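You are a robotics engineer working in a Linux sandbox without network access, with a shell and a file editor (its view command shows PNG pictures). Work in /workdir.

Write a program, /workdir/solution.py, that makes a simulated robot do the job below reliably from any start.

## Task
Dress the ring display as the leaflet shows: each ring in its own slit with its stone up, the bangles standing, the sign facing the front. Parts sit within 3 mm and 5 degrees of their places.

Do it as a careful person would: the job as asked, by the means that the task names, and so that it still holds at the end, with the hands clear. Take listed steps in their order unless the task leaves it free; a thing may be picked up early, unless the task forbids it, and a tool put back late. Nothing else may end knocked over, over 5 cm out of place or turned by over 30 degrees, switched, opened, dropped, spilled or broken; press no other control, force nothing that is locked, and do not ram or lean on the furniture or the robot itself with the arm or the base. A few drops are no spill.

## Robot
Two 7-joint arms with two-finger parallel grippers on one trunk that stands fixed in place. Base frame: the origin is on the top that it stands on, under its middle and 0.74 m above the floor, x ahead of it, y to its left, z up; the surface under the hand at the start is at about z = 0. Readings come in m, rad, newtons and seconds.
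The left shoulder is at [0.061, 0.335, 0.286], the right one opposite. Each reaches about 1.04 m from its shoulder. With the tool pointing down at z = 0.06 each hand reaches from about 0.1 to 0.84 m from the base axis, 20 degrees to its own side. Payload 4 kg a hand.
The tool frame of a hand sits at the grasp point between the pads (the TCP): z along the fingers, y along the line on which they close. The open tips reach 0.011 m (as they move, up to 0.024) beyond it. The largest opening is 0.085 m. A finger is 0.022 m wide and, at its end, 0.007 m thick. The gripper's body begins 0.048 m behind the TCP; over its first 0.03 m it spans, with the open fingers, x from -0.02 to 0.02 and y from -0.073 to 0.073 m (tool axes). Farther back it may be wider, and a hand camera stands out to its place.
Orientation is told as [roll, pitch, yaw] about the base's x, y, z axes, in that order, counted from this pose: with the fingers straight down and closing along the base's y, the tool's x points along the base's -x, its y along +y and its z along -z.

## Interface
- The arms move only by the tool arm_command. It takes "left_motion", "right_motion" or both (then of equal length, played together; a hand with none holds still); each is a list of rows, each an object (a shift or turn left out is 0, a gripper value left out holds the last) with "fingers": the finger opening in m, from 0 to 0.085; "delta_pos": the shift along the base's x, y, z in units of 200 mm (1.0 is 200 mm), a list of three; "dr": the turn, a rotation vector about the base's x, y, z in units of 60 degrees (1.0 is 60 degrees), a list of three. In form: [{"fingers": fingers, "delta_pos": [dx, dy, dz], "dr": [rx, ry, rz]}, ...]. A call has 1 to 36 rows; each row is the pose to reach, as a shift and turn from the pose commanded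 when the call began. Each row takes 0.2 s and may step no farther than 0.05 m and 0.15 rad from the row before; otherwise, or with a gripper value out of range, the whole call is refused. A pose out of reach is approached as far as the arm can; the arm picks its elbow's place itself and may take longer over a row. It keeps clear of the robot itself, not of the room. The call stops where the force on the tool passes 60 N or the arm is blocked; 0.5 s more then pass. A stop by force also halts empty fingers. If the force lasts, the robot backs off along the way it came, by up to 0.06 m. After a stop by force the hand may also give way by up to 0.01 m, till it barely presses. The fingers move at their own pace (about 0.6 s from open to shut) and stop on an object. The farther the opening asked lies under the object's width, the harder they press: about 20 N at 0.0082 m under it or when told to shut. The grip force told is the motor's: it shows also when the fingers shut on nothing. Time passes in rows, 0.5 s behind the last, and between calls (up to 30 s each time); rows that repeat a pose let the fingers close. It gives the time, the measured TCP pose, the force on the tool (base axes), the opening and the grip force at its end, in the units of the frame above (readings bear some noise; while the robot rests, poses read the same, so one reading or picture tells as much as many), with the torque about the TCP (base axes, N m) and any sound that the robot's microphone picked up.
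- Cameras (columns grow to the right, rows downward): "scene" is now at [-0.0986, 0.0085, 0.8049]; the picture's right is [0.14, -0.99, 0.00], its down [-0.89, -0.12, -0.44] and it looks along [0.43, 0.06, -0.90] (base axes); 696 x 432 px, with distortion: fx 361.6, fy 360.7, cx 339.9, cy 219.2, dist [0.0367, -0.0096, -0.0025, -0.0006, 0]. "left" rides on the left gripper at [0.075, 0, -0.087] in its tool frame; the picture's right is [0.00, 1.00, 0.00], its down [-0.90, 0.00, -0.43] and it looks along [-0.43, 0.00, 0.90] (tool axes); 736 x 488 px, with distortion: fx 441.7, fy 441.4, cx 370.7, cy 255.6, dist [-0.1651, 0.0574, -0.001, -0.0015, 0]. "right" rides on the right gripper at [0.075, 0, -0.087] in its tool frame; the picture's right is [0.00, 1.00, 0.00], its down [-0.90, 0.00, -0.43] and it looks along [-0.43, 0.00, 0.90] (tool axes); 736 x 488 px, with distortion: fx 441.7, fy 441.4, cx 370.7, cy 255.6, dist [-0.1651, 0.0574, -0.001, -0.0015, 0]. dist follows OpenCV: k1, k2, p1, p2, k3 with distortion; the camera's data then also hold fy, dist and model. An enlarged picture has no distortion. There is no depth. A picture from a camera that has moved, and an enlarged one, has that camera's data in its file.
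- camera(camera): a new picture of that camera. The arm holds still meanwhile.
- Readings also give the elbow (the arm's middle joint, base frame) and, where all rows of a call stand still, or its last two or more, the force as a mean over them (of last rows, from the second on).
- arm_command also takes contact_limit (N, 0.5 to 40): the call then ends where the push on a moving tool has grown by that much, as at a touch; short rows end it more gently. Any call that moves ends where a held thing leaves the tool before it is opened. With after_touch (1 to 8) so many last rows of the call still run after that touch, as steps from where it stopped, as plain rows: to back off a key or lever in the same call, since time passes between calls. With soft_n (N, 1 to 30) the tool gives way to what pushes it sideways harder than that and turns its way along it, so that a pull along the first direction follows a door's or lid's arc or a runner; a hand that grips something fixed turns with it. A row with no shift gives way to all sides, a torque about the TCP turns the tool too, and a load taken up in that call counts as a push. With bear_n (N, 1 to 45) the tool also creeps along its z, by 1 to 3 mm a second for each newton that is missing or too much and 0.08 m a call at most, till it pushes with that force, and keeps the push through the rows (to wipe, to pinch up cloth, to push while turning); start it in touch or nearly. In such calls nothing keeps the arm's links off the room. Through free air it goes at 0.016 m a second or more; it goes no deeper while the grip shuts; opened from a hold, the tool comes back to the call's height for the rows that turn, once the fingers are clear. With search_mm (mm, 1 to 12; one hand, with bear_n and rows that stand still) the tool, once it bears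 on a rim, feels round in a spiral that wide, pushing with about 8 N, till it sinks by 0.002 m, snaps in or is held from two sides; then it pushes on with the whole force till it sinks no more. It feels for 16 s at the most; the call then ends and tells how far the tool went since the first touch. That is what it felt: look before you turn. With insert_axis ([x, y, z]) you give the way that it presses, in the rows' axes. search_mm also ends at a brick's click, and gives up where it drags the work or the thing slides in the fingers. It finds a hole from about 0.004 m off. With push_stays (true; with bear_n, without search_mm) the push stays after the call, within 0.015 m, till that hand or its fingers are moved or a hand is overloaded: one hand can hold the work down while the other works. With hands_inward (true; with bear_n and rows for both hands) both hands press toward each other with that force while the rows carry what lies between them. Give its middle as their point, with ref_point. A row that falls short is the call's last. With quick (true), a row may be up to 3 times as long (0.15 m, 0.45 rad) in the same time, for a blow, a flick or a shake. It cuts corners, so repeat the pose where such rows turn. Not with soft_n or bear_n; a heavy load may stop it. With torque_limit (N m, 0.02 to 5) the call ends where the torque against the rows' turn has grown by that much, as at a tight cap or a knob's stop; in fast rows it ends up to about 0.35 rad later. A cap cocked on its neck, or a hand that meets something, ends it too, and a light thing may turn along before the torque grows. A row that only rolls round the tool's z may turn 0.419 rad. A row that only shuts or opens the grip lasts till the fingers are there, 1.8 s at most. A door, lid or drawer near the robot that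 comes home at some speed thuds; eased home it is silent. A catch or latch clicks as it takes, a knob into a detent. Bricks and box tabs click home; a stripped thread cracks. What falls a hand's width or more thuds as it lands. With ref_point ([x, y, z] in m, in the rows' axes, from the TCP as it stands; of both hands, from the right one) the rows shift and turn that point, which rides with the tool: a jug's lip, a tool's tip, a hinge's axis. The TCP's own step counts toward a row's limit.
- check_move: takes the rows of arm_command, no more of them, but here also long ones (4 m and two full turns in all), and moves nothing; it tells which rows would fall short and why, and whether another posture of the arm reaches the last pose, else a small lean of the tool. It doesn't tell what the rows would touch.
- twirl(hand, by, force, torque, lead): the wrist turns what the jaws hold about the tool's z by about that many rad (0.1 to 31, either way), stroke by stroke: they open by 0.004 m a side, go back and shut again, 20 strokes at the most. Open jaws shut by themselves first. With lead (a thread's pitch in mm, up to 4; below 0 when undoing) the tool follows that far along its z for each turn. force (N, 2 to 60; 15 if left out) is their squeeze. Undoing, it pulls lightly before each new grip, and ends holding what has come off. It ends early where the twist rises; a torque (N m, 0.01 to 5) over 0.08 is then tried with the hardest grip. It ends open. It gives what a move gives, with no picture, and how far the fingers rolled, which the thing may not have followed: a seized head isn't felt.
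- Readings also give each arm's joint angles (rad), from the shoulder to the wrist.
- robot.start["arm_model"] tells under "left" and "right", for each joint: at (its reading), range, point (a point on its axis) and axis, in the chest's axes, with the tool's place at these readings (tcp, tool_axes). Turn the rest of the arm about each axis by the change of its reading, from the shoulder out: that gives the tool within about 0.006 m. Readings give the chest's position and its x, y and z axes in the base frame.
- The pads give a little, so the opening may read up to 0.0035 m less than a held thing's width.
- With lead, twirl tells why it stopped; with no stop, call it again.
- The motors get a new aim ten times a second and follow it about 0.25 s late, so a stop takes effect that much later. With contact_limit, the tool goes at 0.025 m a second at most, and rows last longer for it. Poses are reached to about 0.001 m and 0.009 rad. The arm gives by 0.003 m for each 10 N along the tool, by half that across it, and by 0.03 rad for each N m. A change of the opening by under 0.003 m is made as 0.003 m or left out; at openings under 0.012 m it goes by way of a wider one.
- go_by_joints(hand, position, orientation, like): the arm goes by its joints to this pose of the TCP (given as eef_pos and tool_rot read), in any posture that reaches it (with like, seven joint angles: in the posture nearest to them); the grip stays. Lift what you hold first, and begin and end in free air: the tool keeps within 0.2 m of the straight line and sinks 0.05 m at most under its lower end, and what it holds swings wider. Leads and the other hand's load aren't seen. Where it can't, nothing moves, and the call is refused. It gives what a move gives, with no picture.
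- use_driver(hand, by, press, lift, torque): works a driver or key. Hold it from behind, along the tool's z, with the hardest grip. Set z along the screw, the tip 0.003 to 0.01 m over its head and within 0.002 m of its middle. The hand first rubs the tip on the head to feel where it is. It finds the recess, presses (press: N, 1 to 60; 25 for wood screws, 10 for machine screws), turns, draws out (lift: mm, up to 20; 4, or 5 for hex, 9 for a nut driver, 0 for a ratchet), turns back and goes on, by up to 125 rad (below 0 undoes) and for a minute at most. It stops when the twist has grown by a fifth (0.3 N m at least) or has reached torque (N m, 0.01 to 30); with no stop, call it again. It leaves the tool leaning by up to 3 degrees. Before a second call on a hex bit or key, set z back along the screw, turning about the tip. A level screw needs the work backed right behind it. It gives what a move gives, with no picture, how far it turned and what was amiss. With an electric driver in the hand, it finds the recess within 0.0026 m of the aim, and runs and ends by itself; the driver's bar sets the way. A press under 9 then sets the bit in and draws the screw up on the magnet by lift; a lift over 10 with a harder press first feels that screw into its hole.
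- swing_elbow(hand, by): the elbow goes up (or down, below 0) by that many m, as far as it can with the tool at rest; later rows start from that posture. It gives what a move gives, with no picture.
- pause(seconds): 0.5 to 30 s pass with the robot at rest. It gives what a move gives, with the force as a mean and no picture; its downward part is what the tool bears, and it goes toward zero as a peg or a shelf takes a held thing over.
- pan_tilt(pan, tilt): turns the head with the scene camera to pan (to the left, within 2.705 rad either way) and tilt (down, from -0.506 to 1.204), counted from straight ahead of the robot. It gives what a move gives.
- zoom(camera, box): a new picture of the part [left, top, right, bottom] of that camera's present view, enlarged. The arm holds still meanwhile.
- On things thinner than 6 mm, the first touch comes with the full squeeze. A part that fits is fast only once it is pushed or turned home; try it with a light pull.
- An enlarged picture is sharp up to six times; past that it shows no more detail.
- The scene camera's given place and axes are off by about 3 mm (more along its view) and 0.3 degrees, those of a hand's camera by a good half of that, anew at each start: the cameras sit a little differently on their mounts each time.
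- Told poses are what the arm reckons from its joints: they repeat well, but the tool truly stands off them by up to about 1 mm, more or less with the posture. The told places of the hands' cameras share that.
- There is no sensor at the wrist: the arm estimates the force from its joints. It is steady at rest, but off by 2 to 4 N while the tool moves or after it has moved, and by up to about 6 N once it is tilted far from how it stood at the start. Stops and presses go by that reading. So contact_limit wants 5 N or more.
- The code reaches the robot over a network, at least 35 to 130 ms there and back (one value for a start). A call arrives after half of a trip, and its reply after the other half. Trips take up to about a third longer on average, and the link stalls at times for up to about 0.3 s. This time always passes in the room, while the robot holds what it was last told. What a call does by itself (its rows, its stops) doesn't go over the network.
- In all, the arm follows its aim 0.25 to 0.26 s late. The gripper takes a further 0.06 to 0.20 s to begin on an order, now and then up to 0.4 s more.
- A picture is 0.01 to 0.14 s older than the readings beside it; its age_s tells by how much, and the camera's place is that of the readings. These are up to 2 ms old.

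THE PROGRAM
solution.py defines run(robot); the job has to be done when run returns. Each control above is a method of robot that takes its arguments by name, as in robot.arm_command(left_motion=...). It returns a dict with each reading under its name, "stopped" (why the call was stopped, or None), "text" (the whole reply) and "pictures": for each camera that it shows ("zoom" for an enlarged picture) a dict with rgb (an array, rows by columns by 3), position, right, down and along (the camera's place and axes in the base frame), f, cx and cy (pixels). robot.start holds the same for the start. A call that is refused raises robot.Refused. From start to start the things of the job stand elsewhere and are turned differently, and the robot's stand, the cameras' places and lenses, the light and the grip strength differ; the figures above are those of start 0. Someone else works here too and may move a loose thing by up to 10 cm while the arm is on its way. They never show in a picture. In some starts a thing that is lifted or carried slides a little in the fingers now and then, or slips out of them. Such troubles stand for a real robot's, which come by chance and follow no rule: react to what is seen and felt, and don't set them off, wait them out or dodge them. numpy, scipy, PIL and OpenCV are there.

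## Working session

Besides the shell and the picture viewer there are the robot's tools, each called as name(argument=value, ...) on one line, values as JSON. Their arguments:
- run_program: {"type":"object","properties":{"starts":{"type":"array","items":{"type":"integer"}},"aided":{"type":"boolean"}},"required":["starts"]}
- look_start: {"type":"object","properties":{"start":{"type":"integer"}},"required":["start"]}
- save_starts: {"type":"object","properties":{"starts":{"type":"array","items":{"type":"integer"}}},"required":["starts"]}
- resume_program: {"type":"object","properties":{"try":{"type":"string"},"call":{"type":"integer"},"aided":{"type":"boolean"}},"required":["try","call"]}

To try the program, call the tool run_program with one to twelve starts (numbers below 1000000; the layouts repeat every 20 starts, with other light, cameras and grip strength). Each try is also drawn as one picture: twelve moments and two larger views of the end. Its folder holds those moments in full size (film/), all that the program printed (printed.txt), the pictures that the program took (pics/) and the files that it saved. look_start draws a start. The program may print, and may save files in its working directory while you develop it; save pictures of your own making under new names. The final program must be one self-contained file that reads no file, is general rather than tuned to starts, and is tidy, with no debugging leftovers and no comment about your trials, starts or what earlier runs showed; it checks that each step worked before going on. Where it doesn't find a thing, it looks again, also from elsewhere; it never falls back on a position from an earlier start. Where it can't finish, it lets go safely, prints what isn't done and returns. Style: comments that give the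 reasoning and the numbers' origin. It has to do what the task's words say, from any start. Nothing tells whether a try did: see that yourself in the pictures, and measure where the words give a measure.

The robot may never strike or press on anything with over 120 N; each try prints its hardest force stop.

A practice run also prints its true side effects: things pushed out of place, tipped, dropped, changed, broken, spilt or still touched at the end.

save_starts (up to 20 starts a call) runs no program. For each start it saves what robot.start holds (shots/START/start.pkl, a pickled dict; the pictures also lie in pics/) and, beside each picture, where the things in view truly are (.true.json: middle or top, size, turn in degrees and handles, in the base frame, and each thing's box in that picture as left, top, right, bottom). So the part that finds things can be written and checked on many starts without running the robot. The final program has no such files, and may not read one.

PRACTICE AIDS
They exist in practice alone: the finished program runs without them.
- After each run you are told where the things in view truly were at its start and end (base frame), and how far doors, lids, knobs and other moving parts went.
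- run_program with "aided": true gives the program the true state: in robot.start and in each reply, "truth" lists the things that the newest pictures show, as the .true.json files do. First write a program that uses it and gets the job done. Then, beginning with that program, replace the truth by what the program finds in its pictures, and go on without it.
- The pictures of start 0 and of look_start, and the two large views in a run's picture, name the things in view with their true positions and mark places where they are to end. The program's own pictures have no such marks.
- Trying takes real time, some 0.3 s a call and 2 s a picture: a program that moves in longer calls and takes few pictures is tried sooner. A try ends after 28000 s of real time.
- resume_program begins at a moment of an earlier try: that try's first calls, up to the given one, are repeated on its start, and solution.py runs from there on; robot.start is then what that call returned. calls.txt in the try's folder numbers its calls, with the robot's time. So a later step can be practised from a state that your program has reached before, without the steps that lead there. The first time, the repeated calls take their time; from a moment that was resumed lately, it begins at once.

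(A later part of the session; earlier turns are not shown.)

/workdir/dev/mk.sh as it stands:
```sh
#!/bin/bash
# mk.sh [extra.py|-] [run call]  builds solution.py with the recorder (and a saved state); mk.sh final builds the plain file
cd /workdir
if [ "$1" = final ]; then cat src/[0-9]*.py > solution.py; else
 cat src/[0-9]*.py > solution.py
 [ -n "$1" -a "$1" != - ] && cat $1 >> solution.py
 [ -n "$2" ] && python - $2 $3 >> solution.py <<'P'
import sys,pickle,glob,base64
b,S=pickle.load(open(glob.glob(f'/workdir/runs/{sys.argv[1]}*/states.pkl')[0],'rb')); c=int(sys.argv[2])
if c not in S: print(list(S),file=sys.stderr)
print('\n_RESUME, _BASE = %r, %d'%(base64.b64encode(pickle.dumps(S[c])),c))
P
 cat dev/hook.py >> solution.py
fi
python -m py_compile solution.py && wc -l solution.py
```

run_program(starts=[164,166,169,184,185,189,190,194,171,172,173,175])

```text
start 164: the program ran to its end; ended at 1350 s after 977 calls; force stops 0; side effects: none; picture: runs/048_start164/film.png
truly, at the start (base frame, m): empty ring frame middle [0.23, 0.09, 0.019], turned -90.0 degrees; slotted ring pad middle [0.382, 0.096, 0.018], turned -15.0 degrees; empty ring frame middle [0.182, 0.211, 0.019], turned 42.0 degrees; slotted ring pad middle [0.339, 0.245, 0.018], turned 30.0 degrees; white pearl cocktail ring middle [0.219, -0.35, 0.03], turned -90.0 degrees; pink cocktail ring middle [0.154, -0.301, 0.004], turned 165.0 degrees; red cocktail ring middle [0.275, -0.35, 0.029], turned -90.0 degrees; orange cocktail ring middle [0.247, -0.285, 0.029], turned -90.0 degrees; blue cocktail ring middle [0.191, -0.35, 0.029], turned -90.0 degrees; green cocktail ring middle [0.275, -0.285, 0.029], turned -90.0 degrees; purple cocktail ring middle [0.247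, -0.35, 0.029], turned -90.0 degrees; black cocktail ring middle [0.219, -0.285, 0.029], turned -90.0 degrees; slotted bangle block middle [0.35, -0.41, 0.022], turned -90.0 degrees; round gold display bangle middle [0.369, -0.305, 0.045], turned -90.0 degrees; round silver display bangle middle [0.331, -0.305, 0.045], turned -90.0 degrees; new season sign middle [0.385, -0.06, 0.047], turned -90.0 degrees
truly, at the end (base frame, m): empty ring frame middle [0.254, -0.084, 0.03], turned -90.0 degrees; slotted ring pad middle [0.254, -0.084, 0.033], turned -90.0 degrees; empty ring frame middle [0.255, -0.017, 0.03], turned -90.0 degrees; slotted ring pad middle [0.255, -0.017, 0.033], turned -90.0 degrees; white pearl cocktail ring middle [0.287, -0.017, 0.047], turned 90.0 degrees; pink cocktail ring middle [0.266, -0.016, 0.046], turned 91.0 degrees; red cocktail ring middle [0.244, -0.017, 0.046], turned 90.0 degrees; orange cocktail ring middle [0.223, -0.017, 0.046], turned -89.0 degrees; blue cocktail ring middle [0.285, -0.084, 0.046], turned 91.0 degrees; green cocktail ring middle [0.264, -0.084, 0.046], turned -90.0 degrees; purple cocktail ring middle [0.243, -0.084, 0.046], turned -90.0 degrees; black cocktail ring middle [0.222, -0.084, 0.046], turned 91.0 degrees; slotted bangle block middle [0.255, -0.168, 0.033], turned -90.0 degrees; round gold display bangle middle [0.239, -0.168, 0.064], turned -90.0 degrees; round silver display bangle middle [0.271, -0.167, 0.064], turned -90.0 degrees; new season sign middle [0.321, -0.168, 0.064], turned -90.0 degrees
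The display is dressed.

start 166: the program ran to its end; ended at 639 s after 491 calls; force stops 0; side effects: none; picture: runs/048_start166/film.png
truly, at the start (base frame, m): empty ring frame middle [0.23, 0.19, 0.019], turned -90.0 degrees; slotted ring pad middle [0.386, 0.173, 0.018], turned 80.0 degrees; empty ring frame middle [0.435, 0.31, 0.015], turned -97.0 degrees; slotted ring pad middle [0.289, 0.366, 0.015], turned -109.0 degrees; black cocktail ring middle [0.219, -0.185, 0.029], turned -90.0 degrees; slotted bangle block middle [0.315, -0.315, 0.022], turned -69.0 degrees; round gold display bangle middle [0.369, -0.205, 0.045], turned -90.0 degrees; round silver display bangle middle [0.331, -0.205, 0.045], turned -90.0 degrees; new season sign middle [0.385, 0.04, 0.047], turned -90.0 degrees; ring display leaflet middle [0.541, -0.094, 0.133], turned -85.0 degrees; pink polishing cloth middle [0.341, -0.484, 0.039], its own corners [[0.388, -0.407, 0.016], [0.348, -0.47, 0.005], [0.377, -0.586, 0.063], [0.296, -0.441, 0.041]], 23% lying open; cloth basket middle [0.423, -0.5, 0.04], turned -90.0 degrees; display deck middle [0.268, 0.0, 0.023], turned -90.0 degrees; purple display cloth middle [0.487, -0.548, 0.034], its own corners [[0.516, -0.458, 0.006], [0.477, -0.53, 0.005], [0.522, -0.601, 0.094], [0.504, -0.521, 0.04]], 16% lying open; ring display board middle [0.288, 0.0, 0.014], turned -90.0 degrees; yellow dusting cloth middle [0.353, -0.583, 0.045], its own corners [[0.391, -0.509, 0.005], [0.348, -0.568, 0.005], [0.348, -0.622, 0.003], [0.297, -0.633, 0.05]], 18% lying open
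truly, at the end (base frame, m): empty ring frame middle [0.255, 0.016, 0.03], turned -90.0 degrees; slotted ring pad middle [0.255, 0.016, 0.033], turned 90.0 degrees; empty ring frame middle [0.255, 0.083, 0.03], turned -90.0 degrees; slotted ring pad middle [0.255, 0.083, 0.033], turned -90.0 degrees; white pearl cocktail ring middle [0.287, 0.083, 0.047], turned 90.0 degrees; pink cocktail ring middle [0.266, 0.083, 0.046], turned 90.0 degrees; orange cocktail ring middle [0.224, 0.083, 0.046], turned -90.0 degrees; blue cocktail ring middle [0.287, 0.015, 0.046], turned 90.0 degrees; green cocktail ring middle [0.266, 0.015, 0.046], turned 90.0 degrees; purple cocktail ring middle [0.245, 0.016, 0.046], turned 90.0 degrees; black cocktail ring middle [0.223, 0.016, 0.046], turned -89.0 degrees; slotted bangle block middle [0.254, -0.068, 0.033], turned -90.0 degrees; round gold display bangle middle [0.238, -0.068, 0.064], turned -90.0 degrees; round silver display bangle middle [0.27, -0.069, 0.064], turned -90.0 degrees; new season sign middle [0.32, -0.069, 0.064], turned -89.0 degrees
The display is dressed.

start 169: the program ran to its end; ended at 942 s after 733 calls; force stops 0; side effects: none; picture: runs/048_start169/film.png
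truly, at the start (base frame, m): empty ring frame middle [0.241, 0.077, 0.019], turned -98.0 degrees; slotted ring pad middle [0.33, 0.104, 0.018], turned 175.0 degrees; empty ring frame middle [0.136, 0.201, 0.019], turned 89.0 degrees; slotted ring pad middle [0.238, 0.274, 0.015], turned -29.0 degrees; white pearl cocktail ring middle [0.169, -0.35, 0.03], turned -90.0 degrees; pink cocktail ring middle [0.141, -0.285, 0.029], turned -90.0 degrees; red cocktail ring middle [0.225, -0.35, 0.029], turned -90.0 degrees; orange cocktail ring middle [0.197, -0.285, 0.029], turned -90.0 degrees; blue cocktail ring middle [0.141, -0.35, 0.029], turned -90.0 degrees; green cocktail ring middle [0.225, -0.285, 0.029], turned -90.0 degrees; purple cocktail ring middle [0.197, -0.35, 0.029], turned -90.0 degrees; black cocktail ring middle [0.169, -0.285, 0.029], turned -90.0 degrees; slotted bangle block middle [0.345, -0.395, 0.022], turned -7.0 degrees; round gold display bangle middle [0.319, -0.305, 0.045], turned -90.0 degrees; round silver display bangle middle [0.281, -0.305, 0.045], turned -90.0 degrees; new season sign middle [0.335, -0.06, 0.047], turned -90.0 degrees
truly, at the end (base frame, m): empty ring frame middle [0.203, -0.018, 0.03], turned -90.0 degrees; slotted ring pad middle [0.203, -0.084, 0.033], turned 90.0 degrees; empty ring frame middle [0.203, -0.084, 0.03], turned 90.0 degrees; slotted ring pad middle [0.204, -0.018, 0.033], turned -90.0 degrees; white pearl cocktail ring middle [0.235, -0.019, 0.047], turned -91.0 degrees; pink cocktail ring middle [0.214, -0.018, 0.046], turned -90.0 degrees; red cocktail ring middle [0.193, -0.018, 0.046], turned 90.0 degrees; orange cocktail ring middle [0.172, -0.018, 0.046], turned -90.0 degrees; blue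 cocktail ring middle [0.235, -0.084, 0.046], turned -90.0 degrees; green cocktail ring middle [0.214, -0.084, 0.046], turned -89.0 degrees; purple cocktail ring middle [0.193, -0.084, 0.046], turned -90.0 degrees; black cocktail ring middle [0.171, -0.084, 0.046], turned -90.0 degrees; slotted bangle block middle [0.205, -0.168, 0.033], turned -90.0 degrees; round gold display bangle middle [0.189, -0.168, 0.064], turned -90.0 degrees; round silver display bangle middle [0.221, -0.168, 0.064], turned -90.0 degrees; new season sign middle [0.27, -0.168, 0.064], turned -90.0 degrees
The display is dressed.

start 184: the program ran to its end; ended at 939 s after 713 calls; force stops 0; side effects: none; picture: runs/048_start184/film.png
truly, at the start (base frame, m): empty ring frame middle [0.23, 0.09, 0.019], turned -90.0 degrees; slotted ring pad middle [0.382, 0.096, 0.018], turned -15.0 degrees; empty ring frame middle [0.182, 0.211, 0.019], turned 42.0 degrees; slotted ring pad middle [0.339, 0.245, 0.018], turned 30.0 degrees; pink cocktail ring middle [0.154, -0.301, 0.004], turned 165.0 degrees; red cocktail ring middle [0.275, -0.35, 0.029], turned -90.0 degrees; orange cocktail ring middle [0.247, -0.285, 0.029], turned -90.0 degrees; blue cocktail ring middle [0.191, -0.35, 0.029], turned -90.0 degrees; black cocktail ring middle [0.219, -0.285, 0.029], turned -90.0 degrees; slotted bangle block middle [0.35, -0.41, 0.022], turned -90.0 degrees; round gold display bangle middle [0.369, -0.305, 0.045], turned -90.0 degrees; round silver display bangle middle [0.331, -0.305, 0.045], turned -90.0 degrees; new season sign middle [0.385, -0.06, 0.047], turned -90.0 degrees; ring display leaflet middle [0.557, -0.175, 0.133], turned -86.0 degrees; pink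 polishing cloth middle [0.341, -0.584, 0.039], its own corners [[0.388, -0.507, 0.016], [0.348, -0.57, 0.005], [0.377, -0.686, 0.063], [0.296, -0.541, 0.041]], 23% lying open; cloth basket middle [0.423, -0.6, 0.04], turned -90.0 degrees
truly, at the end (base frame, m): empty ring frame middle [0.255, -0.017, 0.03], turned -90.0 degrees; slotted ring pad middle [0.253, -0.085, 0.033], turned -90.0 degrees; empty ring frame middle [0.253, -0.085, 0.03], turned -90.0 degrees; slotted ring pad middle [0.255, -0.016, 0.033], turned -90.0 degrees; white pearl cocktail ring middle [0.287, -0.016, 0.047], turned 90.0 degrees; pink cocktail ring middle [0.266, -0.016, 0.046], turned 89.0 degrees; red cocktail ring middle [0.245, -0.017, 0.046], turned 90.0 degrees; orange cocktail ring middle [0.223, -0.016, 0.046], turned -89.0 degrees; blue cocktail ring middle [0.285, -0.085, 0.046], turned 89.0 degrees; green cocktail ring middle [0.264, -0.085, 0.046], turned 89.0 degrees; purple cocktail ring middle [0.242, -0.085, 0.046], turned 90.0 degrees; black cocktail ring middle [0.221, -0.085, 0.046], turned 90.0 degrees; slotted bangle block middle [0.255, -0.168, 0.033], turned -90.0 degrees; round gold display bangle middle [0.239, -0.168, 0.064], turned -90.0 degrees; round silver display bangle middle [0.271, -0.168, 0.064], turned -90.0 degrees; new season sign middle [0.32, -0.168, 0.064], turned -90.0 degrees
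The display is dressed.

start 185: the program ran to its end; ended at 830 s after 618 calls; force stops 0; side effects: none; picture: runs/048_start185/film.png
truly, at the start (base frame, m): empty ring frame middle [0.23, 0.19, 0.019], turned -90.0 degrees; slotted ring pad middle [0.348, 0.19, 0.018], turned -90.0 degrees; empty ring frame middle [0.416, 0.345, 0.017], turned 79.0 degrees; slotted ring pad middle [0.263, 0.27, 0.018], turned -127.0 degrees; white pearl cocktail ring middle [0.219, -0.25, 0.03], turned -90.0 degrees; pink cocktail ring middle [0.191, -0.185, 0.029], turned -90.0 degrees; red cocktail ring middle [0.275, -0.25, 0.029], turned -90.0 degrees; orange cocktail ring middle [0.247, -0.185, 0.029], turned -90.0 degrees; blue cocktail ring middle [0.19, -0.319, 0.013], turned -131.0 degrees; green cocktail ring middle [0.275, -0.185, 0.029], turned -90.0 degrees; purple cocktail ring middle [0.247, -0.25, 0.029], turned -90.0 degrees; black cocktail ring middle [0.219, -0.185, 0.029], turned -90.0 degrees; slotted bangle block middle [0.369, -0.324, 0.022], turned 159.0 degrees; round gold display bangle middle [0.369, -0.205, 0.045], turned -90.0 degrees; round silver display bangle middle [0.331, -0.205, 0.045], turned -90.0 degrees; new season sign middle [0.385, 0.04, 0.047], turned -90.0 degrees
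truly, at the end (base frame, m): empty ring frame middle [0.255, 0.083, 0.03], turned -90.0 degrees; slotted ring pad middle [0.254, 0.016, 0.033], turned -90.0 degrees; empty ring frame middle [0.254, 0.015, 0.03], turned 90.0 degrees; slotted ring pad middle [0.255, 0.083, 0.033], turned 89.0 degrees; white pearl cocktail ring middle [0.287, 0.082, 0.047], turned 89.0 degrees; pink cocktail ring middle [0.265, 0.083, 0.046], turned 89.0 degrees; red cocktail ring middle [0.244, 0.083, 0.046], turned 90.0 degrees; orange cocktail ring middle [0.223, 0.083, 0.046], turned 89.0 degrees; blue cocktail ring middle [0.286, 0.015, 0.046], turned 90.0 degrees; green cocktail ring middle [0.264, 0.016, 0.046], turned 89.0 degrees; purple cocktail ring middle [0.243, 0.016, 0.046], turned 89.0 degrees; black cocktail ring middle [0.222, 0.016, 0.046], turned -90.0 degrees; slotted bangle block middle [0.255, -0.067, 0.033], turned 90.0 degrees; round gold display bangle middle [0.239, -0.067, 0.064], turned -90.0 degrees; round silver display bangle middle [0.27, -0.067, 0.064], turned -90.0 degrees; new season sign middle [0.321, -0.069, 0.064], turned -90.0 degrees
The display is dressed.

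start 189: the program ran to its end; ended at 693 s after 564 calls; force stops 0; side effects: none; picture: runs/048_start189/film.png
truly, at the start (base frame, m): empty ring frame middle [0.241, 0.077, 0.019], turned -98.0 degrees; slotted ring pad middle [0.33, 0.104, 0.018], turned 175.0 degrees; empty ring frame middle [0.136, 0.201, 0.019], turned 89.0 degrees; slotted ring pad middle [0.238, 0.274, 0.015], turned -29.0 degrees; white pearl cocktail ring middle [0.169, -0.35, 0.03], turned -90.0 degrees; pink cocktail ring middle [0.141, -0.285, 0.029], turned -90.0 degrees; red cocktail ring middle [0.225, -0.35, 0.029], turned -90.0 degrees; orange cocktail ring middle [0.197, -0.285, 0.029], turned -90.0 degrees; blue cocktail ring middle [0.141, -0.35, 0.029], turned -90.0 degrees; green cocktail ring middle [0.225, -0.285, 0.029], turned -90.0 degrees; purple cocktail ring middle [0.197, -0.35, 0.029], turned -90.0 degrees; black cocktail ring middle [0.169, -0.285, 0.029], turned -90.0 degrees; slotted bangle block middle [0.345, -0.395, 0.022], turned -7.0 degrees; round gold display bangle middle [0.319, -0.305, 0.045], turned -90.0 degrees; round silver display bangle middle [0.281, -0.305, 0.045], turned -90.0 degrees; new season sign middle [0.335, -0.06, 0.047], turned -90.0 degrees
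truly, at the end (base frame, m): empty ring frame middle [0.203, -0.017, 0.03], turned -90.0 degrees; slotted ring pad middle [0.203, -0.084, 0.033], turned 90.0 degrees; empty ring frame middle [0.204, -0.084, 0.03], turned 90.0 degrees; slotted ring pad middle [0.203, -0.017, 0.033], turned -90.0 degrees; white pearl cocktail ring middle [0.234, -0.017, 0.047], turned 90.0 degrees; pink cocktail ring middle [0.213, -0.017, 0.046], turned -91.0 degrees; red cocktail ring middle [0.192, -0.017, 0.046], turned 90.0 degrees; orange cocktail ring middle [0.171, -0.017, 0.046], turned -89.0 degrees; blue cocktail ring middle [0.235, -0.084, 0.046], turned 90.0 degrees; green cocktail ring middle [0.214, -0.085, 0.046], turned 89.0 degrees; purple cocktail ring middle [0.193, -0.085, 0.046], turned 90.0 degrees; black cocktail ring middle [0.171, -0.085, 0.046], turned -90.0 degrees; slotted bangle block middle [0.204, -0.169, 0.033], turned 90.0 degrees; round gold display bangle middle [0.188, -0.168, 0.064], turned -90.0 degrees; round silver display bangle middle [0.22, -0.168, 0.064], turned -90.0 degrees; new season sign middle [0.269, -0.169, 0.064], turned -90.0 degrees
The display is dressed.

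start 190: the program ran to its end; ended at 730 s after 578 calls; force stops 0; side effects: none; picture: runs/048_start190/film.png
truly, at the start (base frame, m): empty ring frame middle [0.163, 0.175, 0.018], turned -97.0 degrees; slotted ring pad middle [0.396, 0.19, 0.018], turned -14.0 degrees; empty ring frame middle [0.357, 0.369, 0.016], turned 134.0 degrees; slotted ring pad middle [0.235, 0.344, 0.018], turned 164.0 degrees; white pearl cocktail ring middle [0.219, -0.25, 0.03], turned -90.0 degrees; pink cocktail ring middle [0.191, -0.185, 0.029], turned -90.0 degrees; red cocktail ring middle [0.275, -0.25, 0.029], turned -90.0 degrees; orange cocktail ring middle [0.247, -0.185, 0.029], turned -90.0 degrees; blue cocktail ring middle [0.191, -0.25, 0.029], turned -90.0 degrees; green cocktail ring middle [0.275, -0.185, 0.029], turned -90.0 degrees; purple cocktail ring middle [0.247, -0.25, 0.029], turned -90.0 degrees; black cocktail ring middle [0.219, -0.185, 0.029], turned -90.0 degrees; slotted bangle block middle [0.364, -0.294, 0.022], turned 1.0 degrees; round gold display bangle middle [0.369, -0.205, 0.045], turned -90.0 degrees; round silver display bangle middle [0.331, -0.205, 0.045], turned -90.0 degrees; new season sign middle [0.385, 0.04, 0.047], turned -90.0 degrees
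truly, at the end (base frame, m): empty ring frame middle [0.254, 0.083, 0.03], turned 90.0 degrees; slotted ring pad middle [0.254, 0.016, 0.033], turned -90.0 degrees; empty ring frame middle [0.254, 0.016, 0.03], turned 90.0 degrees; slotted ring pad middle [0.254, 0.083, 0.033], turned 91.0 degrees; white pearl cocktail ring middle [0.286, 0.083, 0.047], turned 91.0 degrees; pink cocktail ring middle [0.265, 0.084, 0.046], turned 91.0 degrees; blue cocktail ring middle [0.286, 0.016, 0.046], turned 90.0 degrees; green cocktail ring middle [0.264, 0.016, 0.046], turned 90.0 degrees; purple cocktail ring middle [0.243, 0.016, 0.046], turned 90.0 degrees; black cocktail ring middle [0.222, 0.016, 0.046], turned -89.0 degrees; slotted bangle block middle [0.254, -0.068, 0.033], turned 90.0 degrees; round gold display bangle middle [0.238, -0.068, 0.064], turned -90.0 degrees; round silver display bangle middle [0.27, -0.068, 0.064], turned -90.0 degrees; new season sign middle [0.321, -0.068, 0.064], turned -90.0 degrees
The display is dressed.

start 194: the program ran to its end; ended at 773 s after 603 calls; force stops 0; side effects: none; picture: runs/048_start194/film.png
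truly, at the start (base frame, m): empty ring frame middle [0.16, 0.179, 0.017], turned 91.0 degrees; slotted ring pad middle [0.359, 0.219, 0.018], turned -68.0 degrees; empty ring frame middle [0.241, 0.263, 0.019], turned -67.0 degrees; slotted ring pad middle [0.422, 0.327, 0.016], turned -80.0 degrees; white pearl cocktail ring middle [0.219, -0.25, 0.03], turned -90.0 degrees; pink cocktail ring middle [0.191, -0.185, 0.029], turned -90.0 degrees; red cocktail ring middle [0.275, -0.25, 0.029], turned -90.0 degrees; orange cocktail ring middle [0.247, -0.185, 0.029], turned -90.0 degrees; blue cocktail ring middle [0.191, -0.25, 0.029], turned -90.0 degrees; green cocktail ring middle [0.301, -0.2, 0.021], turned -76.0 degrees; purple cocktail ring middle [0.247, -0.25, 0.029], turned -90.0 degrees; black cocktail ring middle [0.219, -0.185, 0.029], turned -90.0 degrees; slotted bangle block middle [0.393, -0.338, 0.022], turned -91.0 degrees; round gold display bangle middle [0.369, -0.205, 0.045], turned -90.0 degrees; round silver display bangle middle [0.331, -0.205, 0.045], turned -90.0 degrees; new season sign middle [0.385, 0.04, 0.047], turned -90.0 degrees
truly, at the end (base frame, m): empty ring frame middle [0.253, 0.016, 0.03], turned -90.0 degrees; slotted ring pad middle [0.255, 0.084, 0.033], turned -90.0 degrees; empty ring frame middle [0.255, 0.083, 0.03], turned -90.0 degrees; slotted ring pad middle [0.253, 0.016, 0.033], turned -90.0 degrees; white pearl cocktail ring middle [0.287, 0.084, 0.047], turned 90.0 degrees; pink cocktail ring middle [0.266, 0.084, 0.046], turned 90.0 degrees; red cocktail ring middle [0.244, 0.084, 0.046], turned -91.0 degrees; orange cocktail ring middle [0.223, 0.084, 0.046], turned -90.0 degrees; blue cocktail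 ring middle [0.284, 0.016, 0.046], turned -89.0 degrees; green cocktail ring middle [0.264, 0.016, 0.046], turned 90.0 degrees; purple cocktail ring middle [0.242, 0.016, 0.046], turned 90.0 degrees; black cocktail ring middle [0.221, 0.016, 0.046], turned -91.0 degrees; slotted bangle block middle [0.255, -0.067, 0.033], turned 90.0 degrees; round gold display bangle middle [0.239, -0.067, 0.064], turned -90.0 degrees; round silver display bangle middle [0.271, -0.067, 0.064], turned -90.0 degrees; new season sign middle [0.321, -0.068, 0.064], turned -90.0 degrees
The display is dressed.

start 171: the program ran to its end; ended at 757 s after 590 calls; force stops 0; side effects: none; picture: runs/048_start171/film.png
truly, at the start (base frame, m): empty ring frame middle [0.176, 0.242, 0.019], turned 145.0 degrees; slotted ring pad middle [0.414, 0.228, 0.017], turned -24.0 degrees; empty ring frame middle [0.43, 0.369, 0.016], turned 64.0 degrees; slotted ring pad middle [0.27, 0.414, 0.016], turned -21.0 degrees; white pearl cocktail ring middle [0.219, -0.2, 0.03], turned -90.0 degrees; pink cocktail ring middle [0.191, -0.135, 0.029], turned -90.0 degrees; red cocktail ring middle [0.275, -0.2, 0.029], turned -90.0 degrees; orange cocktail ring middle [0.247, -0.135, 0.029], turned -90.0 degrees; blue cocktail ring middle [0.191, -0.2, 0.029], turned -90.0 degrees; green cocktail ring middle [0.275, -0.135, 0.029], turned -90.0 degrees; purple cocktail ring middle [0.247, -0.2, 0.029], turned -90.0 degrees; black cocktail ring middle [0.219, -0.135, 0.029], turned -90.0 degrees; slotted bangle block middle [0.42, -0.237, 0.02], turned 77.0 degrees; round gold display bangle middle [0.369, -0.155, 0.045], turned -90.0 degrees; round silver display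 bangle middle [0.331, -0.155, 0.045], turned -90.0 degrees; new season sign middle [0.385, 0.09, 0.047], turned -90.0 degrees
truly, at the end (base frame, m): empty ring frame middle [0.253, 0.132, 0.03], turned 90.0 degrees; slotted ring pad middle [0.253, 0.132, 0.033], turned 90.0 degrees; empty ring frame middle [0.255, 0.065, 0.03], turned 90.0 degrees; slotted ring pad middle [0.255, 0.065, 0.033], turned -90.0 degrees; white pearl cocktail ring middle [0.285, 0.133, 0.047], turned 91.0 degrees; pink cocktail ring middle [0.264, 0.133, 0.046], turned 91.0 degrees; red cocktail ring middle [0.243, 0.132, 0.046], turned 90.0 degrees; orange cocktail ring middle [0.221, 0.132, 0.046], turned -90.0 degrees; blue cocktail ring middle [0.287, 0.065, 0.046], turned 90.0 degrees; green cocktail ring middle [0.266, 0.065, 0.046], turned 90.0 degrees; purple cocktail ring middle [0.244, 0.065, 0.046], turned 90.0 degrees; black cocktail ring middle [0.223, 0.065, 0.046], turned -90.0 degrees; slotted bangle block middle [0.254, -0.018, 0.033], turned 90.0 degrees; round gold display bangle middle [0.239, -0.018, 0.064], turned -91.0 degrees; round silver display bangle middle [0.271, -0.018, 0.064], turned -90.0 degrees; new season sign middle [0.32, -0.018, 0.064], turned -90.0 degrees
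The display is dressed.

start 172: the program ran to its end; ended at 642 s after 511 calls; force stops 0; side effects: none; picture: runs/048_start172/film.png
truly, at the start (base frame, m): empty ring frame middle [0.23, 0.14, 0.019], turned -90.0 degrees; slotted ring pad middle [0.425, 0.125, 0.014], turned -8.0 degrees; empty ring frame middle [0.22, 0.289, 0.019], turned 137.0 degrees; slotted ring pad middle [0.402, 0.244, 0.018], turned 99.0 degrees; white pearl cocktail ring middle [0.219, -0.3, 0.03], turned -90.0 degrees; pink cocktail ring middle [0.191, -0.235, 0.029], turned -90.0 degrees; red cocktail ring middle [0.275, -0.3, 0.029], turned -90.0 degrees; orange cocktail ring middle [0.247, -0.235, 0.029], turned -90.0 degrees; blue cocktail ring middle [0.191, -0.3, 0.029], turned -90.0 degrees; green cocktail ring middle [0.275, -0.235, 0.029], turned -90.0 degrees; purple cocktail ring middle [0.247, -0.3, 0.029], turned -90.0 degrees; black cocktail ring middle [0.219, -0.235, 0.029], turned -90.0 degrees; slotted bangle block middle [0.412, -0.386, 0.021], turned 94.0 degrees; round gold display bangle middle [0.369, -0.255, 0.045], turned -90.0 degrees; round silver display bangle middle [0.331, -0.255, 0.045], turned -90.0 degrees; new season sign middle [0.385, -0.01, 0.047], turned -90.0 degrees
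truly, at the end (base frame, m): empty ring frame middle [0.254, 0.033, 0.03], turned -90.0 degrees; slotted ring pad middle [0.254, -0.034, 0.033], turned -90.0 degrees; empty ring frame middle [0.254, -0.034, 0.03], turned 90.0 degrees; slotted ring pad middle [0.253, 0.032, 0.033], turned 90.0 degrees; white pearl cocktail ring middle [0.285, 0.033, 0.047], turned 90.0 degrees; pink cocktail ring middle [0.264, 0.032, 0.046], turned 90.0 degrees; red cocktail ring middle [0.243, 0.033, 0.046], turned -90.0 degrees; orange cocktail ring middle [0.221, 0.033, 0.046], turned -90.0 degrees; blue cocktail ring middle [0.286, -0.034, 0.046], turned 90.0 degrees; green cocktail ring middle [0.265, -0.034, 0.046], turned 90.0 degrees; purple cocktail ring middle [0.243, -0.034, 0.046], turned 90.0 degrees; black cocktail ring middle [0.222, -0.034, 0.046], turned -90.0 degrees; slotted bangle block middle [0.254, -0.118, 0.033], turned 90.0 degrees; round gold display bangle middle [0.238, -0.118, 0.064], turned -90.0 degrees; round silver display bangle middle [0.271, -0.118, 0.064], turned -90.0 degrees; new season sign middle [0.32, -0.118, 0.064], turned -90.0 degrees
The display is dressed.

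start 173: the program ran to its end; ended at 709 s after 538 calls; force stops 0; side effects: none; picture: runs/048_start173/film.png
truly, at the start (base frame, m): empty ring frame middle [0.178, 0.174, 0.019], turned -94.0 degrees; slotted ring pad middle [0.411, 0.153, 0.018], turned -145.0 degrees; empty ring frame middle [0.294, 0.235, 0.019], turned 174.0 degrees; slotted ring pad middle [0.257, 0.348, 0.018], turned -113.0 degrees; white pearl cocktail ring middle [0.219, -0.25, 0.03], turned -90.0 degrees; pink cocktail ring middle [0.191, -0.185, 0.029], turned -90.0 degrees; red cocktail ring middle [0.275, -0.25, 0.029], turned -90.0 degrees; orange cocktail ring middle [0.247, -0.185, 0.029], turned -90.0 degrees; blue cocktail ring middle [0.191, -0.25, 0.029], turned -90.0 degrees; green cocktail ring middle [0.275, -0.185, 0.029], turned -90.0 degrees; purple cocktail ring middle [0.247, -0.25, 0.029], turned -90.0 degrees; black cocktail ring middle [0.219, -0.185, 0.029], turned -90.0 degrees; slotted bangle block middle [0.391, -0.319, 0.022], turned -85.0 degrees; round gold display bangle middle [0.369, -0.205, 0.045], turned -90.0 degrees; round silver display bangle middle [0.331, -0.205, 0.045], turned -90.0 degrees; new season sign middle [0.385, 0.04, 0.047], turned -90.0 degrees
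truly, at the end (base frame, m): empty ring frame middle [0.255, 0.017, 0.03], turned -90.0 degrees; slotted ring pad middle [0.255, 0.017, 0.033], turned 90.0 degrees; empty ring frame middle [0.255, 0.083, 0.03], turned -90.0 degrees; slotted ring pad middle [0.255, 0.083, 0.033], turned 90.0 degrees; white pearl cocktail ring middle [0.287, 0.083, 0.047], turned 90.0 degrees; pink cocktail ring middle [0.266, 0.083, 0.046], turned 90.0 degrees; red cocktail ring middle [0.245, 0.083, 0.046], turned 90.0 degrees; orange cocktail ring middle [0.223, 0.083, 0.046], turned -90.0 degrees; blue cocktail ring middle [0.287, 0.017, 0.046], turned 90.0 degrees; green cocktail ring middle [0.266, 0.017, 0.046], turned 89.0 degrees; purple cocktail ring middle [0.245, 0.017, 0.046], turned 89.0 degrees; black cocktail ring middle [0.223, 0.016, 0.046], turned -91.0 degrees; slotted bangle block middle [0.255, -0.069, 0.033], turned -90.0 degrees; round gold display bangle middle [0.239, -0.068, 0.064], turned -90.0 degrees; round silver display bangle middle [0.271, -0.068, 0.064], turned -90.0 degrees; new season sign middle [0.319, -0.068, 0.064], turned -89.0 degrees
The display is dressed.

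start 175: the program ran to its end; ended at 777 s after 599 calls; force stops 0; side effects: none; picture: runs/048_start175/film.png
truly, at the start (base frame, m): empty ring frame middle [0.193, 0.168, 0.019], turned 99.0 degrees; slotted ring pad middle [0.427, 0.184, 0.014], turned 167.0 degrees; empty ring frame middle [0.253, 0.366, 0.016], turned -155.0 degrees; slotted ring pad middle [0.402, 0.338, 0.018], turned 160.0 degrees; white pearl cocktail ring middle [0.219, -0.25, 0.03], turned -90.0 degrees; pink cocktail ring middle [0.191, -0.185, 0.029], turned -90.0 degrees; red cocktail ring middle [0.275, -0.25, 0.029], turned -90.0 degrees; orange cocktail ring middle [0.247, -0.185, 0.029], turned -90.0 degrees; blue cocktail ring middle [0.191, -0.25, 0.029], turned -90.0 degrees; green cocktail ring middle [0.275, -0.185, 0.029], turned -90.0 degrees; purple cocktail ring middle [0.247, -0.25, 0.029], turned -90.0 degrees; black cocktail ring middle [0.219, -0.185, 0.029], turned -90.0 degrees; slotted bangle block middle [0.381, -0.303, 0.022], turned 133.0 degrees; round gold display bangle middle [0.369, -0.205, 0.045], turned -90.0 degrees; round silver display bangle middle [0.331, -0.205, 0.045], turned -90.0 degrees; new season sign middle [0.385, 0.04, 0.047], turned -90.0 degrees
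truly, at the end (base frame, m): empty ring frame middle [0.255, 0.083, 0.03], turned 90.0 degrees; slotted ring pad middle [0.254, 0.016, 0.033], turned -90.0 degrees; empty ring frame middle [0.253, 0.016, 0.03], turned 90.0 degrees; slotted ring pad middle [0.255, 0.083, 0.033], turned 90.0 degrees; pink cocktail ring middle [0.266, 0.083, 0.046], turned 90.0 degrees; red cocktail ring middle [0.244, 0.083, 0.046], turned 90.0 degrees; orange cocktail ring middle [0.223, 0.083, 0.046], turned -89.0 degrees; blue cocktail ring middle [0.286, 0.016, 0.046], turned 90.0 degrees; green cocktail ring middle [0.265, 0.016, 0.046], turned 90.0 degrees; purple cocktail ring middle [0.243, 0.017, 0.046], turned 90.0 degrees; black cocktail ring middle [0.222, 0.017, 0.046], turned -91.0 degrees; slotted bangle block middle [0.254, -0.069, 0.033], turned 90.0 degrees; round gold display bangle middle [0.239, -0.069, 0.064], turned -90.0 degrees; round silver display bangle middle [0.271, -0.068, 0.064], turned -90.0 degrees; new season sign middle [0.32, -0.069, 0.064], turned -90.0 degrees
The display is dressed.
```

```bash
cd /workdir; dev/mk.sh final; cp solution.py dev/final_d.py; for d in runs/048*; do echo "== $d"; grep -h "TROUBLE\|GOAL\|SET DOWN\|HANDOVER\|REFUGE\|END" $d/events.txt | cut -c1-110 | sed 's/ (.*tool/ tool/' | head -30; done; cat dev/t51.py dev/t52.py
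```

```text
2083 solution.py
== runs/048_start164
 241  338.8 TAKE pink ring tool (150.8 -301.4 25.7|0.0 -1
 251  359.0 TROUBLE no room or no reach for the hand at the pink ring
 260  366.3 TROUBLE no room for the fingers at the pink ring
 260  366.3 TAKE pink ring tool (155.9 -304.8 25.8|0.0 -30.
 274  383.3 TROUBLE the fingers did not shut on the pink ring as they should
 284  395.9 TROUBLE the pink ring is not where it was
 372  551.3 TROUBLE the pink ring is not to be found
 388  577.9 TROUBLE no way for the left arm
 446  654.3 TROUBLE no way for the left arm
 447  656.1 TROUBLE no way for the left arm
 742 1035.6 TROUBLE no room for the fingers at the pink ring
 742 1035.6 TAKE pink ring tool (146.7 -321.6 25.8|0.0 -30.
 747 1041.9 TROUBLE no room or no reach for the hand at the pink ring
 766 1072.6 TROUBLE the fingers did not shut on the pink ring as they should
 771 1076.7 TROUBLE the pink ring is not where it was
 771 1076.7   GOAL clearance -3.4 (116.2 -275.7 126.4|-5.3 -43.9 -91.5)
 775 1079.4 TROUBLE the pink ring is not where it was
 810 1130.6 TROUBLE no room for the fingers at the pink ring
 810 1130.6 TAKE pink ring tool (150.5 -342.2 26.0|-0.0 
 825 1150.8 TROUBLE the fingers did not shut on the pink ring as they should
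 825 1150.8 TAKE pink ring tool (155.9 -340.7 25.8|-0.0 
 830 1155.2 TROUBLE the pink ring is not where it was
 834 1158.1 TROUBLE the pink ring is not where it was
 848 1168.1 TAKE pink ring tool (154.1 -329.0 26.0|-0.0 
 864 1200.9 PUT pink ring tool (154.5 -328.6 74.3|0.1 -1
 878 1221.0 TAKE pink ring tool (346.0 147.2 33.3|0.0 0.0 
 892 1236.1 PUT pink ring tool (346.3 146.6 73.2|-0.0 -0.
 977 1348.9 END real 1897 cpu 199
== runs/048_start166
 491  638.0 END real 1335 cpu 76
== runs/048_start169
 256  345.5 TROUBLE the pearl ring did not go in
 266  354.4 TROUBLE the pearl ring did not go in
 276  363.3 TROUBLE the pearl ring did not go in
 285  371.3 TROUBLE the pearl ring did not go in
 297  387.5 TROUBLE the pearl ring did not go in
 307  396.2 TROUBLE the pearl ring did not go in
 307  396.2 SET DOWN
 340  438.8 TROUBLE the fingers did not shut on the pearl ring as they should
 352  460.4 TROUBLE the pearl ring lies otherwise than it seemed to
 358  465.9 TROUBLE no room or no reach for the hand at the pearl ring
 358  465.9 TAKE pearl ring tool (287.4 115.1 33.3|-0.0 0
 375  489.3 PUT pearl ring tool (286.8 114.5 71.2|0.1 0.1 -
 459  599.3 TROUBLE no way for the left arm
 460  601.1 TROUBLE no way for the left arm
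 733  940.5 END real 1528 cpu 96
== runs/048_start171
 590  756.0 END real 1308 cpu 83
== runs/048_start172
 511  641.2 END real 1331 cpu 75
== runs/048_start173
  47   82.0 TROUBLE the frame is not where it was
 538  707.6 END real 1391 cpu 83
== runs/048_start175
 573  750.8 TROUBLE the sign did not go in
 599  775.8 END real 1496 cpu 86
== runs/048_start184
 109  163.6 TROUBLE the pad slipped out of the fingers
 241  337.6 TAKE pink ring tool (155.1 -300.7 25.5|0.0 -
 252  361.1 TROUBLE no room or no reach for the hand at the pink ring
 261  369.5 TROUBLE no room for the fingers at the pink ring
 261  369.5 TAKE pink ring tool (155.3 -300.8 25.5|0.0 -30
 270  378.0 TROUBLE no room or no reach for the hand at the pink ring
 270  378.0 TAKE pink ring tool (150.5 -299.8 25.7|-0.0 -15
 284  393.5 PUT pink ring tool (150.7 -299.8 74.8|-0.1 -14
 298  410.1 TAKE pink ring tool (361.0 147.9 33.3|0.0 0.0 4
 315  431.1 PUT pink ring tool (360.9 147.9 72.4|-0.1 -0.0 
 317  433.7 TROUBLE the pink ring slipped out of the fingers
 330  441.5 TAKE pink ring tool (364.3 121.0 33.3|0.0 -0.0
 345  469.6 PUT pink ring tool (365.6 119.8 72.3|0.1 0.1 1
 621  837.1 TROUBLE the silver bangle did not go in
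 661  883.9 TROUBLE the sign did not go in
 674  899.4 TROUBLE the sign did not go in
 687  914.7 TROUBLE the sign did not go in
 713  937.7 END real 1764 cpu 104
== runs/048_start185
 386  544.5 TAKE blue ring tool (199.5 -328.7 33.3|0.0 0.
 402  565.5 PUT blue ring tool (199.8 -327.8 72.6|0.0 -0.
 618  828.2 END real 1600 cpu 91
== runs/048_start189
 479  607.2 TROUBLE the gold bangle did not go in
 564  692.5 END real 1461 cpu 81
== runs/048_start190
 578  728.8 END real 1278 cpu 81
== runs/048_start194
 434  572.2 TROUBLE the blue ring has slid in the fingers
 467  621.3 TROUBLE the block slipped out of the fingers
 603  771.9 END real 1488 cpu 95
# montage of the deck in the last survey of each try
import sys,glob,json,os,numpy as np,cv2
sys.path.insert(0,'/workdir/dev')
import importlib.util
sp=importlib.util.spec_from_file_location('S','/workdir/dev/final_a.py'); S=importlib.util.module_from_spec(sp); sys.modules['S']=S; sp.loader.exec_module(S)
from PIL import Image
def pic(f):
    j=json.load(open(f[:-4]+'.json')); j['rgb']=np.array(Image.open(f).convert('RGB')); return j
def last_views(d):
    fs=sorted(glob.glob(d+'/pics/*_zoom.png'),key=lambda f:int(os.path.basename(f).split('_')[0]))[-8:]
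    return [S.View.of(pic(f)) for f in fs]
if __name__=='__main__':
    ims=[]
    for d in sorted(glob.glob('/workdir/runs/%s*'%sys.argv[1])):
        tiles=last_views(d)
        v=S.overhead(tiles,S.WORK_AREA,20,0.7)
        g=S.sweep(S.DECK,v,S.pose(S.DECK_TOP*S.Z,np.arange(-10,11,5)[:,None]*S.DEG*S.Z),8)[:3]
        f=S.fit(S.STAND,[v],g,5,S.DEG)
        x,y=f.pose[:2,3]
        o=S.overhead(tiles,(x-75,y-120,x+100,y+120),35,0.5).rgb.copy()
        o=np.clip(o*1.0/np.percentile(o,99,axis=(0,1))*255,0,255).astype(np.uint8)[:348,:478]
        cv2.putText(o,os.path.basename(d),(4,14),0,0.5,(255,255,0),1); ims.append(o)
    while len(ims)%3: ims.append(0*ims[0])
    Image.fromarray(np.vstack([np.hstack(ims[i:i+3]) for i in range(0,len(ims),3)])).save('/workdir/v/a.png')
# measure every part in the last survey of each try: offset from its place (mm) / angle (deg)
from t51 import *
DEG=S.DEG
def measure(d):
    tiles=last_views(d)
    v=S.overhead(tiles,S.WORK_AREA,20,0.7)
    T=S.Table(None)
    best=None
    for y in (-100,0,50):
        T.stand.pose=S.pose((268,y,S.DECK_TOP))
        for p in T.parts: p.pose=p.place.pose
        f=S.fit(S.STAND,[v],T.stand.pose,7,DEG,T.parts,60)
        if best is None or f.score>best.score: best=f
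    T.stand.pose=best.pose
    for p in T.parts: p.pose=p.place.pose
    x,y=best.pose[:2,3]
    o=S.overhead(tiles,(x-80,y-130,x+110,y+130),35,0.45)
    f=S.fit(S.STAND,[o],T.stand.pose,0.7,0.2*DEG,T.parts,20); T.stand.pose=f.pose
    for p in T.parts: p.pose=p.place.pose
    ideal={p:p.pose for p in T.parts}
    out=[]
    for p in T.parts:
        k=p.kind; seat=p.place.pose
        play=np.array(k.play,float)
        if p.sort=='ring': play[:2]=0.5
        f=S.fit(p.shape,[o],seat,play[:3],play[3:]*DEG,T.near(seat[:3,3],p),60,seat[:3,:3])
        p.pose=f.pose
        r=S.rotvec(S.inv(ideal[p])@f.pose)/DEG
        if p.sort=='bangle': r[0]=0
        out.append((p.name,S.norm((f.pose-ideal[p])[:3,3]),S.norm(r),f.quality,r))
    return out
if __name__=='__main__':
    from multiprocessing import Pool
    ds=sorted(glob.glob('/workdir/runs/%s*'%sys.argv[1]))
    for d,out in zip(ds,Pool(4).map(measure,ds)):
        print(os.path.basename(d),'max mm %.1f'%max(o[1] for o in out),'| deg:',' '.join('%s%.1f'%(o[0][:3],o[2]) for o in out),'| minq %.2f'%min(o[3] for o in out))
```

```bash
cd /workdir/dev; python t52.py 048; python t51.py 048; sed -n '/ 241  338/,/ 864 1200/p' ../runs/048_start164/events.txt | grep -v "anchor\|swing" | grep -i "pink\|TROUBLE\|SURVEY\|SEARCHED\|touch\|check\|grasp gap [0-9]\." | cut -c1-230 | head -70
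```

```text
048_start164 max mm 1.3 | deg: fra0.0 fra0.1 pad0.2 pad0.2 ora1.3 red2.4 pin2.3 pea4.0 bla3.4 pur5.0 gre3.4 blu4.0 blo0.3 gol1.3 sil1.1 sig2.0 | minq 0.36
048_start166 max mm 1.5 | deg: fra0.0 fra0.1 pad0.1 pad0.1 ora1.2 red2.6 pin2.3 pea2.1 bla3.2 pur3.6 gre0.8 blu2.9 blo0.1 gol0.4 sil0.3 sig0.5 | minq 0.47
048_start169 max mm 2.7 | deg: fra0.5 fra0.1 pad0.2 pad0.2 ora18.2 red22.9 pin0.3 pea2.4 bla29.5 pur12.3 gre2.8 blu2.7 blo0.7 gol0.6 sil2.7 sig2.7 | minq 0.00
048_start171 max mm 1.4 | deg: fra0.2 fra0.2 pad0.1 pad0.2 ora1.7 red3.0 pin4.4 pea1.6 bla3.1 pur4.4 gre1.2 blu3.4 blo0.1 gol1.3 sil0.8 sig0.7 | minq 0.35
048_start172 max mm 5.1 | deg: fra0.1 fra0.3 pad0.1 pad0.1 ora0.2 red0.2 pin1.4 pea0.1 bla2.8 pur1.9 gre2.2 blu5.4 blo0.3 gol2.7 sil0.6 sig0.9 | minq 0.00
048_start173 max mm 1.3 | deg: fra0.1 fra0.4 pad0.1 pad0.2 ora1.0 red2.1 pin1.9 pea3.4 bla2.6 pur3.2 gre2.8 blu2.1 blo0.2 gol1.0 sil0.5 sig1.6 | minq 0.36
048_start175 max mm 1.0 | deg: fra0.3 fra0.3 pad0.4 pad0.1 ora2.8 red2.7 pin3.0 pea2.5 bla3.8 pur3.0 gre2.1 blu3.0 blo0.0 gol0.9 sil0.6 sig0.2 | minq 0.38
048_start184 max mm 2.0 | deg: fra0.3 fra0.2 pad0.2 pad0.1 ora2.5 red3.0 pin0.8 pea1.8 bla1.8 pur2.7 gre2.2 blu3.4 blo0.0 gol1.1 sil0.8 sig0.6 | minq 0.40
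048_start185 max mm 1.2 | deg: fra0.2 fra0.0 pad0.8 pad0.3 ora2.4 red2.6 pin3.7 pea3.0 bla2.3 pur3.9 gre3.4 blu2.4 blo0.1 gol0.9 sil0.4 sig2.2 | minq 0.36
048_start189 max mm 2.1 | deg: fra0.6 fra0.1 pad0.3 pad0.1 ora22.9 red19.0 pin1.1 pea0.3 bla3.1 pur9.9 gre10.0 blu0.1 blo0.1 gol0.2 sil2.0 sig1.5 | minq 0.00
048_start190 max mm 0.9 | deg: fra0.1 fra0.1 pad0.4 pad0.1 ora1.8 red1.4 pin4.5 pea2.1 bla1.3 pur3.6 gre3.9 blu3.0 blo0.2 gol1.1 sil0.8 sig2.3 | minq 0.38
048_start194 max mm 1.7 | deg: fra0.1 fra0.1 pad0.3 pad0.1 ora2.6 red4.8 pin4.7 pea2.7 bla2.5 pur3.2 gre2.6 blu3.8 blo0.1 gol1.8 sil1.0 sig1.7 | minq 0.36
 241  338.8 TAKE pink ring (152.2 -304.3 2.6|-16.2 78.2 64.2) left w27 c8.4 C54 tool (150.8 -301.4 25.7|0.0 -15.0 -174.8) -> (344.6 152.2 35.1|-0.3 -18.3 150.1) REFUGE
 251  359.0   see pink ring (152.1 -304.1 3.7|0.6 79.8 69.3) q0.41 c0.98 s0.10 / *q0.41 c0.97 s0.11 m0.29  
 251  359.0 TROUBLE no room or no reach for the hand at the pink ring
 251  359.0 NO PLAN pink ring
 260  366.3   see pink ring (152.1 -304.0 3.6|2.1 80.4 31.4) q0.42 c1.62 s0.16 / *q0.37 c1.68 s0.11 m0.00  
 260  366.3 TROUBLE no room for the fingers at the pink ring
 260  366.3 TAKE pink ring (152.1 -304.0 3.6|2.1 80.4 31.4) left w21 c8.7 C68 tool (155.9 -304.8 25.8|0.0 -30.0 169.4) -> (295.5 147.5 34.2|-0.5 -29.0 140.2) REFUGE
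 265  371.8   see pink ring (154.8 -303.7 5.8|100.7 84.3 128.9) *q0.56 c0.52 s0.12 / q0.41 c0.65 s0.06 m0.01  
 269  374.7   see pink ring (155.0 -303.7 6.1|104.5 83.6 131.6) *q0.49 c0.80 s0.15 / q0.37 c1.07 s0.06 m0.01  
 274  383.3 TROUBLE the fingers did not shut on the pink ring as they should
 274  383.3 NO PLAN pink ring
 284  395.9   lose pink ring q0.09 c0.74 v0.00 / q0.07 c0.71 v0.00
 284  395.9 TROUBLE the pink ring is not where it was
 297  405.1 SURVEY (267.4 -100.1 24.1|0.0 0.0 -0.1) pink ring None
 303  422.9 SEARCHED 155 -304 lost ['pink ring']
 308  433.1 SEARCHED 220 -270 lost ['pink ring']
 318  454.8 SEARCHED 220 -450 lost ['pink ring']
 323  464.9 SEARCHED 220 -90 lost ['pink ring']
 328  473.6 SEARCHED 400 -270 lost ['pink ring']
 333  481.8 SEARCHED 400 -450 lost ['pink ring']
 338  491.0 SEARCHED 400 -90 lost ['pink ring']
 343  499.8 SEARCHED 220 90 lost ['pink ring']
 348  508.3 SEARCHED 400 90 lost ['pink ring']
 353  516.7 SEARCHED 220 270 lost ['pink ring']
 362  534.7 SEARCHED 400 270 lost ['pink ring']
 367  543.2 SEARCHED 220 450 lost ['pink ring']
 372  551.3 SEARCHED 400 450 lost ['pink ring']
 372  551.3 TROUBLE the pink ring is not to be found
 385  573.6   grasp gap 9.9 F38 err (-0.8 -0.2 -0.1|-0.1 0.1 0.0)
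 388  577.9 TROUBLE no way for the left arm
 446  654.3 TROUBLE no way for the left arm
 447  656.1 TROUBLE no way for the left arm
 636  907.8   touch F [1.4 0.2 2.9] off (0.5 0.2 -0.1|0.0 -0.1 0.1)
 651  925.6   grasp gap 5.5 F36 err (-0.0 0.1 -0.3|0.0 0.1 -0.3)
 662  939.9   touch F [-0.1 -0.6  2.2] off (0.2 0.2 0.4|-0.0 0.1 -0.1)
 677  957.4   grasp gap 6.0 F37 err (0.4 0.4 -0.8|-0.1 0.1 0.1)
 688  970.3   touch F [1.3 0.7 2.7] off (-0.2 -0.3 -0.2|0.0 0.1 0.1)
 703  988.2   grasp gap 2.8 F32 err (-0.4 -0.1 -0.1|-0.2 0.1 -0.3)
 715 1002.5   touch F [-1.9 -0.5  1. ] off (0.3 0.2 -0.0|-0.1 -0.3 0.0)
 732 1016.0 SURVEY (267.4 -100.1 24.1|0.0 0.0 -0.1) pink ring (143.6 -325.4 3.1|-10.5 70.3 100.9)
 732 1016.0 NO PLAN pink ring
 742 1035.6   see pink ring (144.3 -324.7 3.8|6.4 80.7 99.4) q0.33 c1.97 s0.04 / *q0.31 c1.97 s0.00 m0.32  
 742 1035.6 TROUBLE no room for the fingers at the pink ring
 742 1035.6 TAKE pink ring (144.3 -324.7 3.8|6.4 80.7 99.4) left w21 c8.7 C61 tool (146.7 -321.6 25.8|0.0 -30.0 -126.8) -> (295.4 147.7 34.0|-0.1 -28.3 140.1) REFUGE
 747 1041.9   see pink ring (143.7 -324.6 3.7|1.4 79.6 105.8) q0.29 c0.95 s-0.02 / *q0.29 c0.96 s-0.01 m0.17  
 747 1041.9 TROUBLE no room or no reach for the hand at the pink ring
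 747 1041.9 TAKE pink ring (143.7 -324.6 3.7|1.4 79.6 105.8) right w12 c13.0 C50 tool (142.8 -301.7 26.5|-5.3 -44.2 -91.6) -> (282.8 -12.0 69.1|-24.2 33.5 -14.0) 
 757 1061.9   see pink ring (143.4 -323.8 3.5|-0.4 79.5 103.2) q0.31 c0.93 s0.01 / *q0.30 c0.93 s0.00 m0.29  
 762 1066.3   see pink ring (143.2 -325.1 2.5|1.0 79.3 105.5) q0.30 c1.74 s-0.01 / *q0.30 c1.74 s-0.02 m0.28  
 766 1072.6 TROUBLE the fingers did not shut on the pink ring as they should
 766 1072.6 TAKE pink ring (143.2 -325.1 2.5|1.0 79.3 105.5) right w12 c13.0 C55 tool (142.2 -302.4 25.5|-5.3 -43.9 -91.5) -> (282.8 -12.0 69.1|-24.2 33.5 -14.0) 
 771 1076.7 TROUBLE the pink ring is not where it was
 775 1079.4   lose pink ring q0.48 c0.18 v1.00 / q0.10 c0.89 v0.62
 775 1079.4 TROUBLE the pink ring is not where it was
 789 1089.7 SURVEY (267.4 -100.1 24.1|0.0 0.0 -0.1) pink ring None
 795 1106.5 SEARCHED 143 -325 lost ['pink ring']
 800 1116.3 SEARCHED 220 -270 lost []
 800 1116.3 NO PLAN pink ring
 810 1130.6   see pink ring (152.4 -342.2 3.4|-0.5 79.4 -140.3) q0.38 c1.70 s0.13 / *q0.37 c1.72 s0.13 m0.03  
 810 1130.6 TROUBLE no room for the fingers at the pink ring
 810 1130.6 TAKE pink ring (152.4 -342.2 3.4|-0.5 79.4 -140.3) left w21 c5.8 C58 tool (150.5 -342.2 26.0|-0.0 -15.0 -179.9) -> (291.6 151.1 34.6|0.2 -15.0 140.0) REFUGE
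 816 1140.5   see pink ring (152.6 -342.3 3.7|-1.9 79.1 -141.5) q0.40 c0.84 s0.09 / *q0.39 c0.86 s0.07 m0.05  
 820 1143.5   see pink ring (152.4 -342.5 3.3|-0.6 79.2 -153.2) q0.38 c1.49 s0.11 / *q0.40 c1.50 s0.12 m0.03  
 825 1150.8 TROUBLE the fingers did not shut on the pink ring as they should
 825 1150.8 TAKE pink ring (152.4 -342.5 3.3|-0.6 79.2 -153.2) left w21 c6.3 C50 tool (155.9 -340.7 25.8|-0.0 -30.0 -152.6) -> (360.0 12.9 108.8|0.0 -54.6 -90.0) HANDOVER (360.0 -28.2 110.0|-54.6 -0.1 179.9)
 830 1155.2 TROUBLE the pink ring is not where it was
 834 1158.1   lose pink ring q0.05 c0.66 v0.00 / q0.04 c0.63 v0.00
 834 1158.1 TROUBLE the pink ring is not where it was
 848 1168.1 SURVEY (267.4 -100.1 24.1|0.0 0.0 -0.1) pink ring (155.8 -328.5 3.3|-14.6 71.8 162.0)
 848 1168.1 TAKE pink ring (155.8 -328.5 3.3|-14.6 71.8 162.0) left w21 c7.1 C60 tool (154.1 -329.0 26.0|-0.0 -15.0 -163.9) -> (315.6 153.8 34.3|6.7 -9.9 153.5) REFUGE
```

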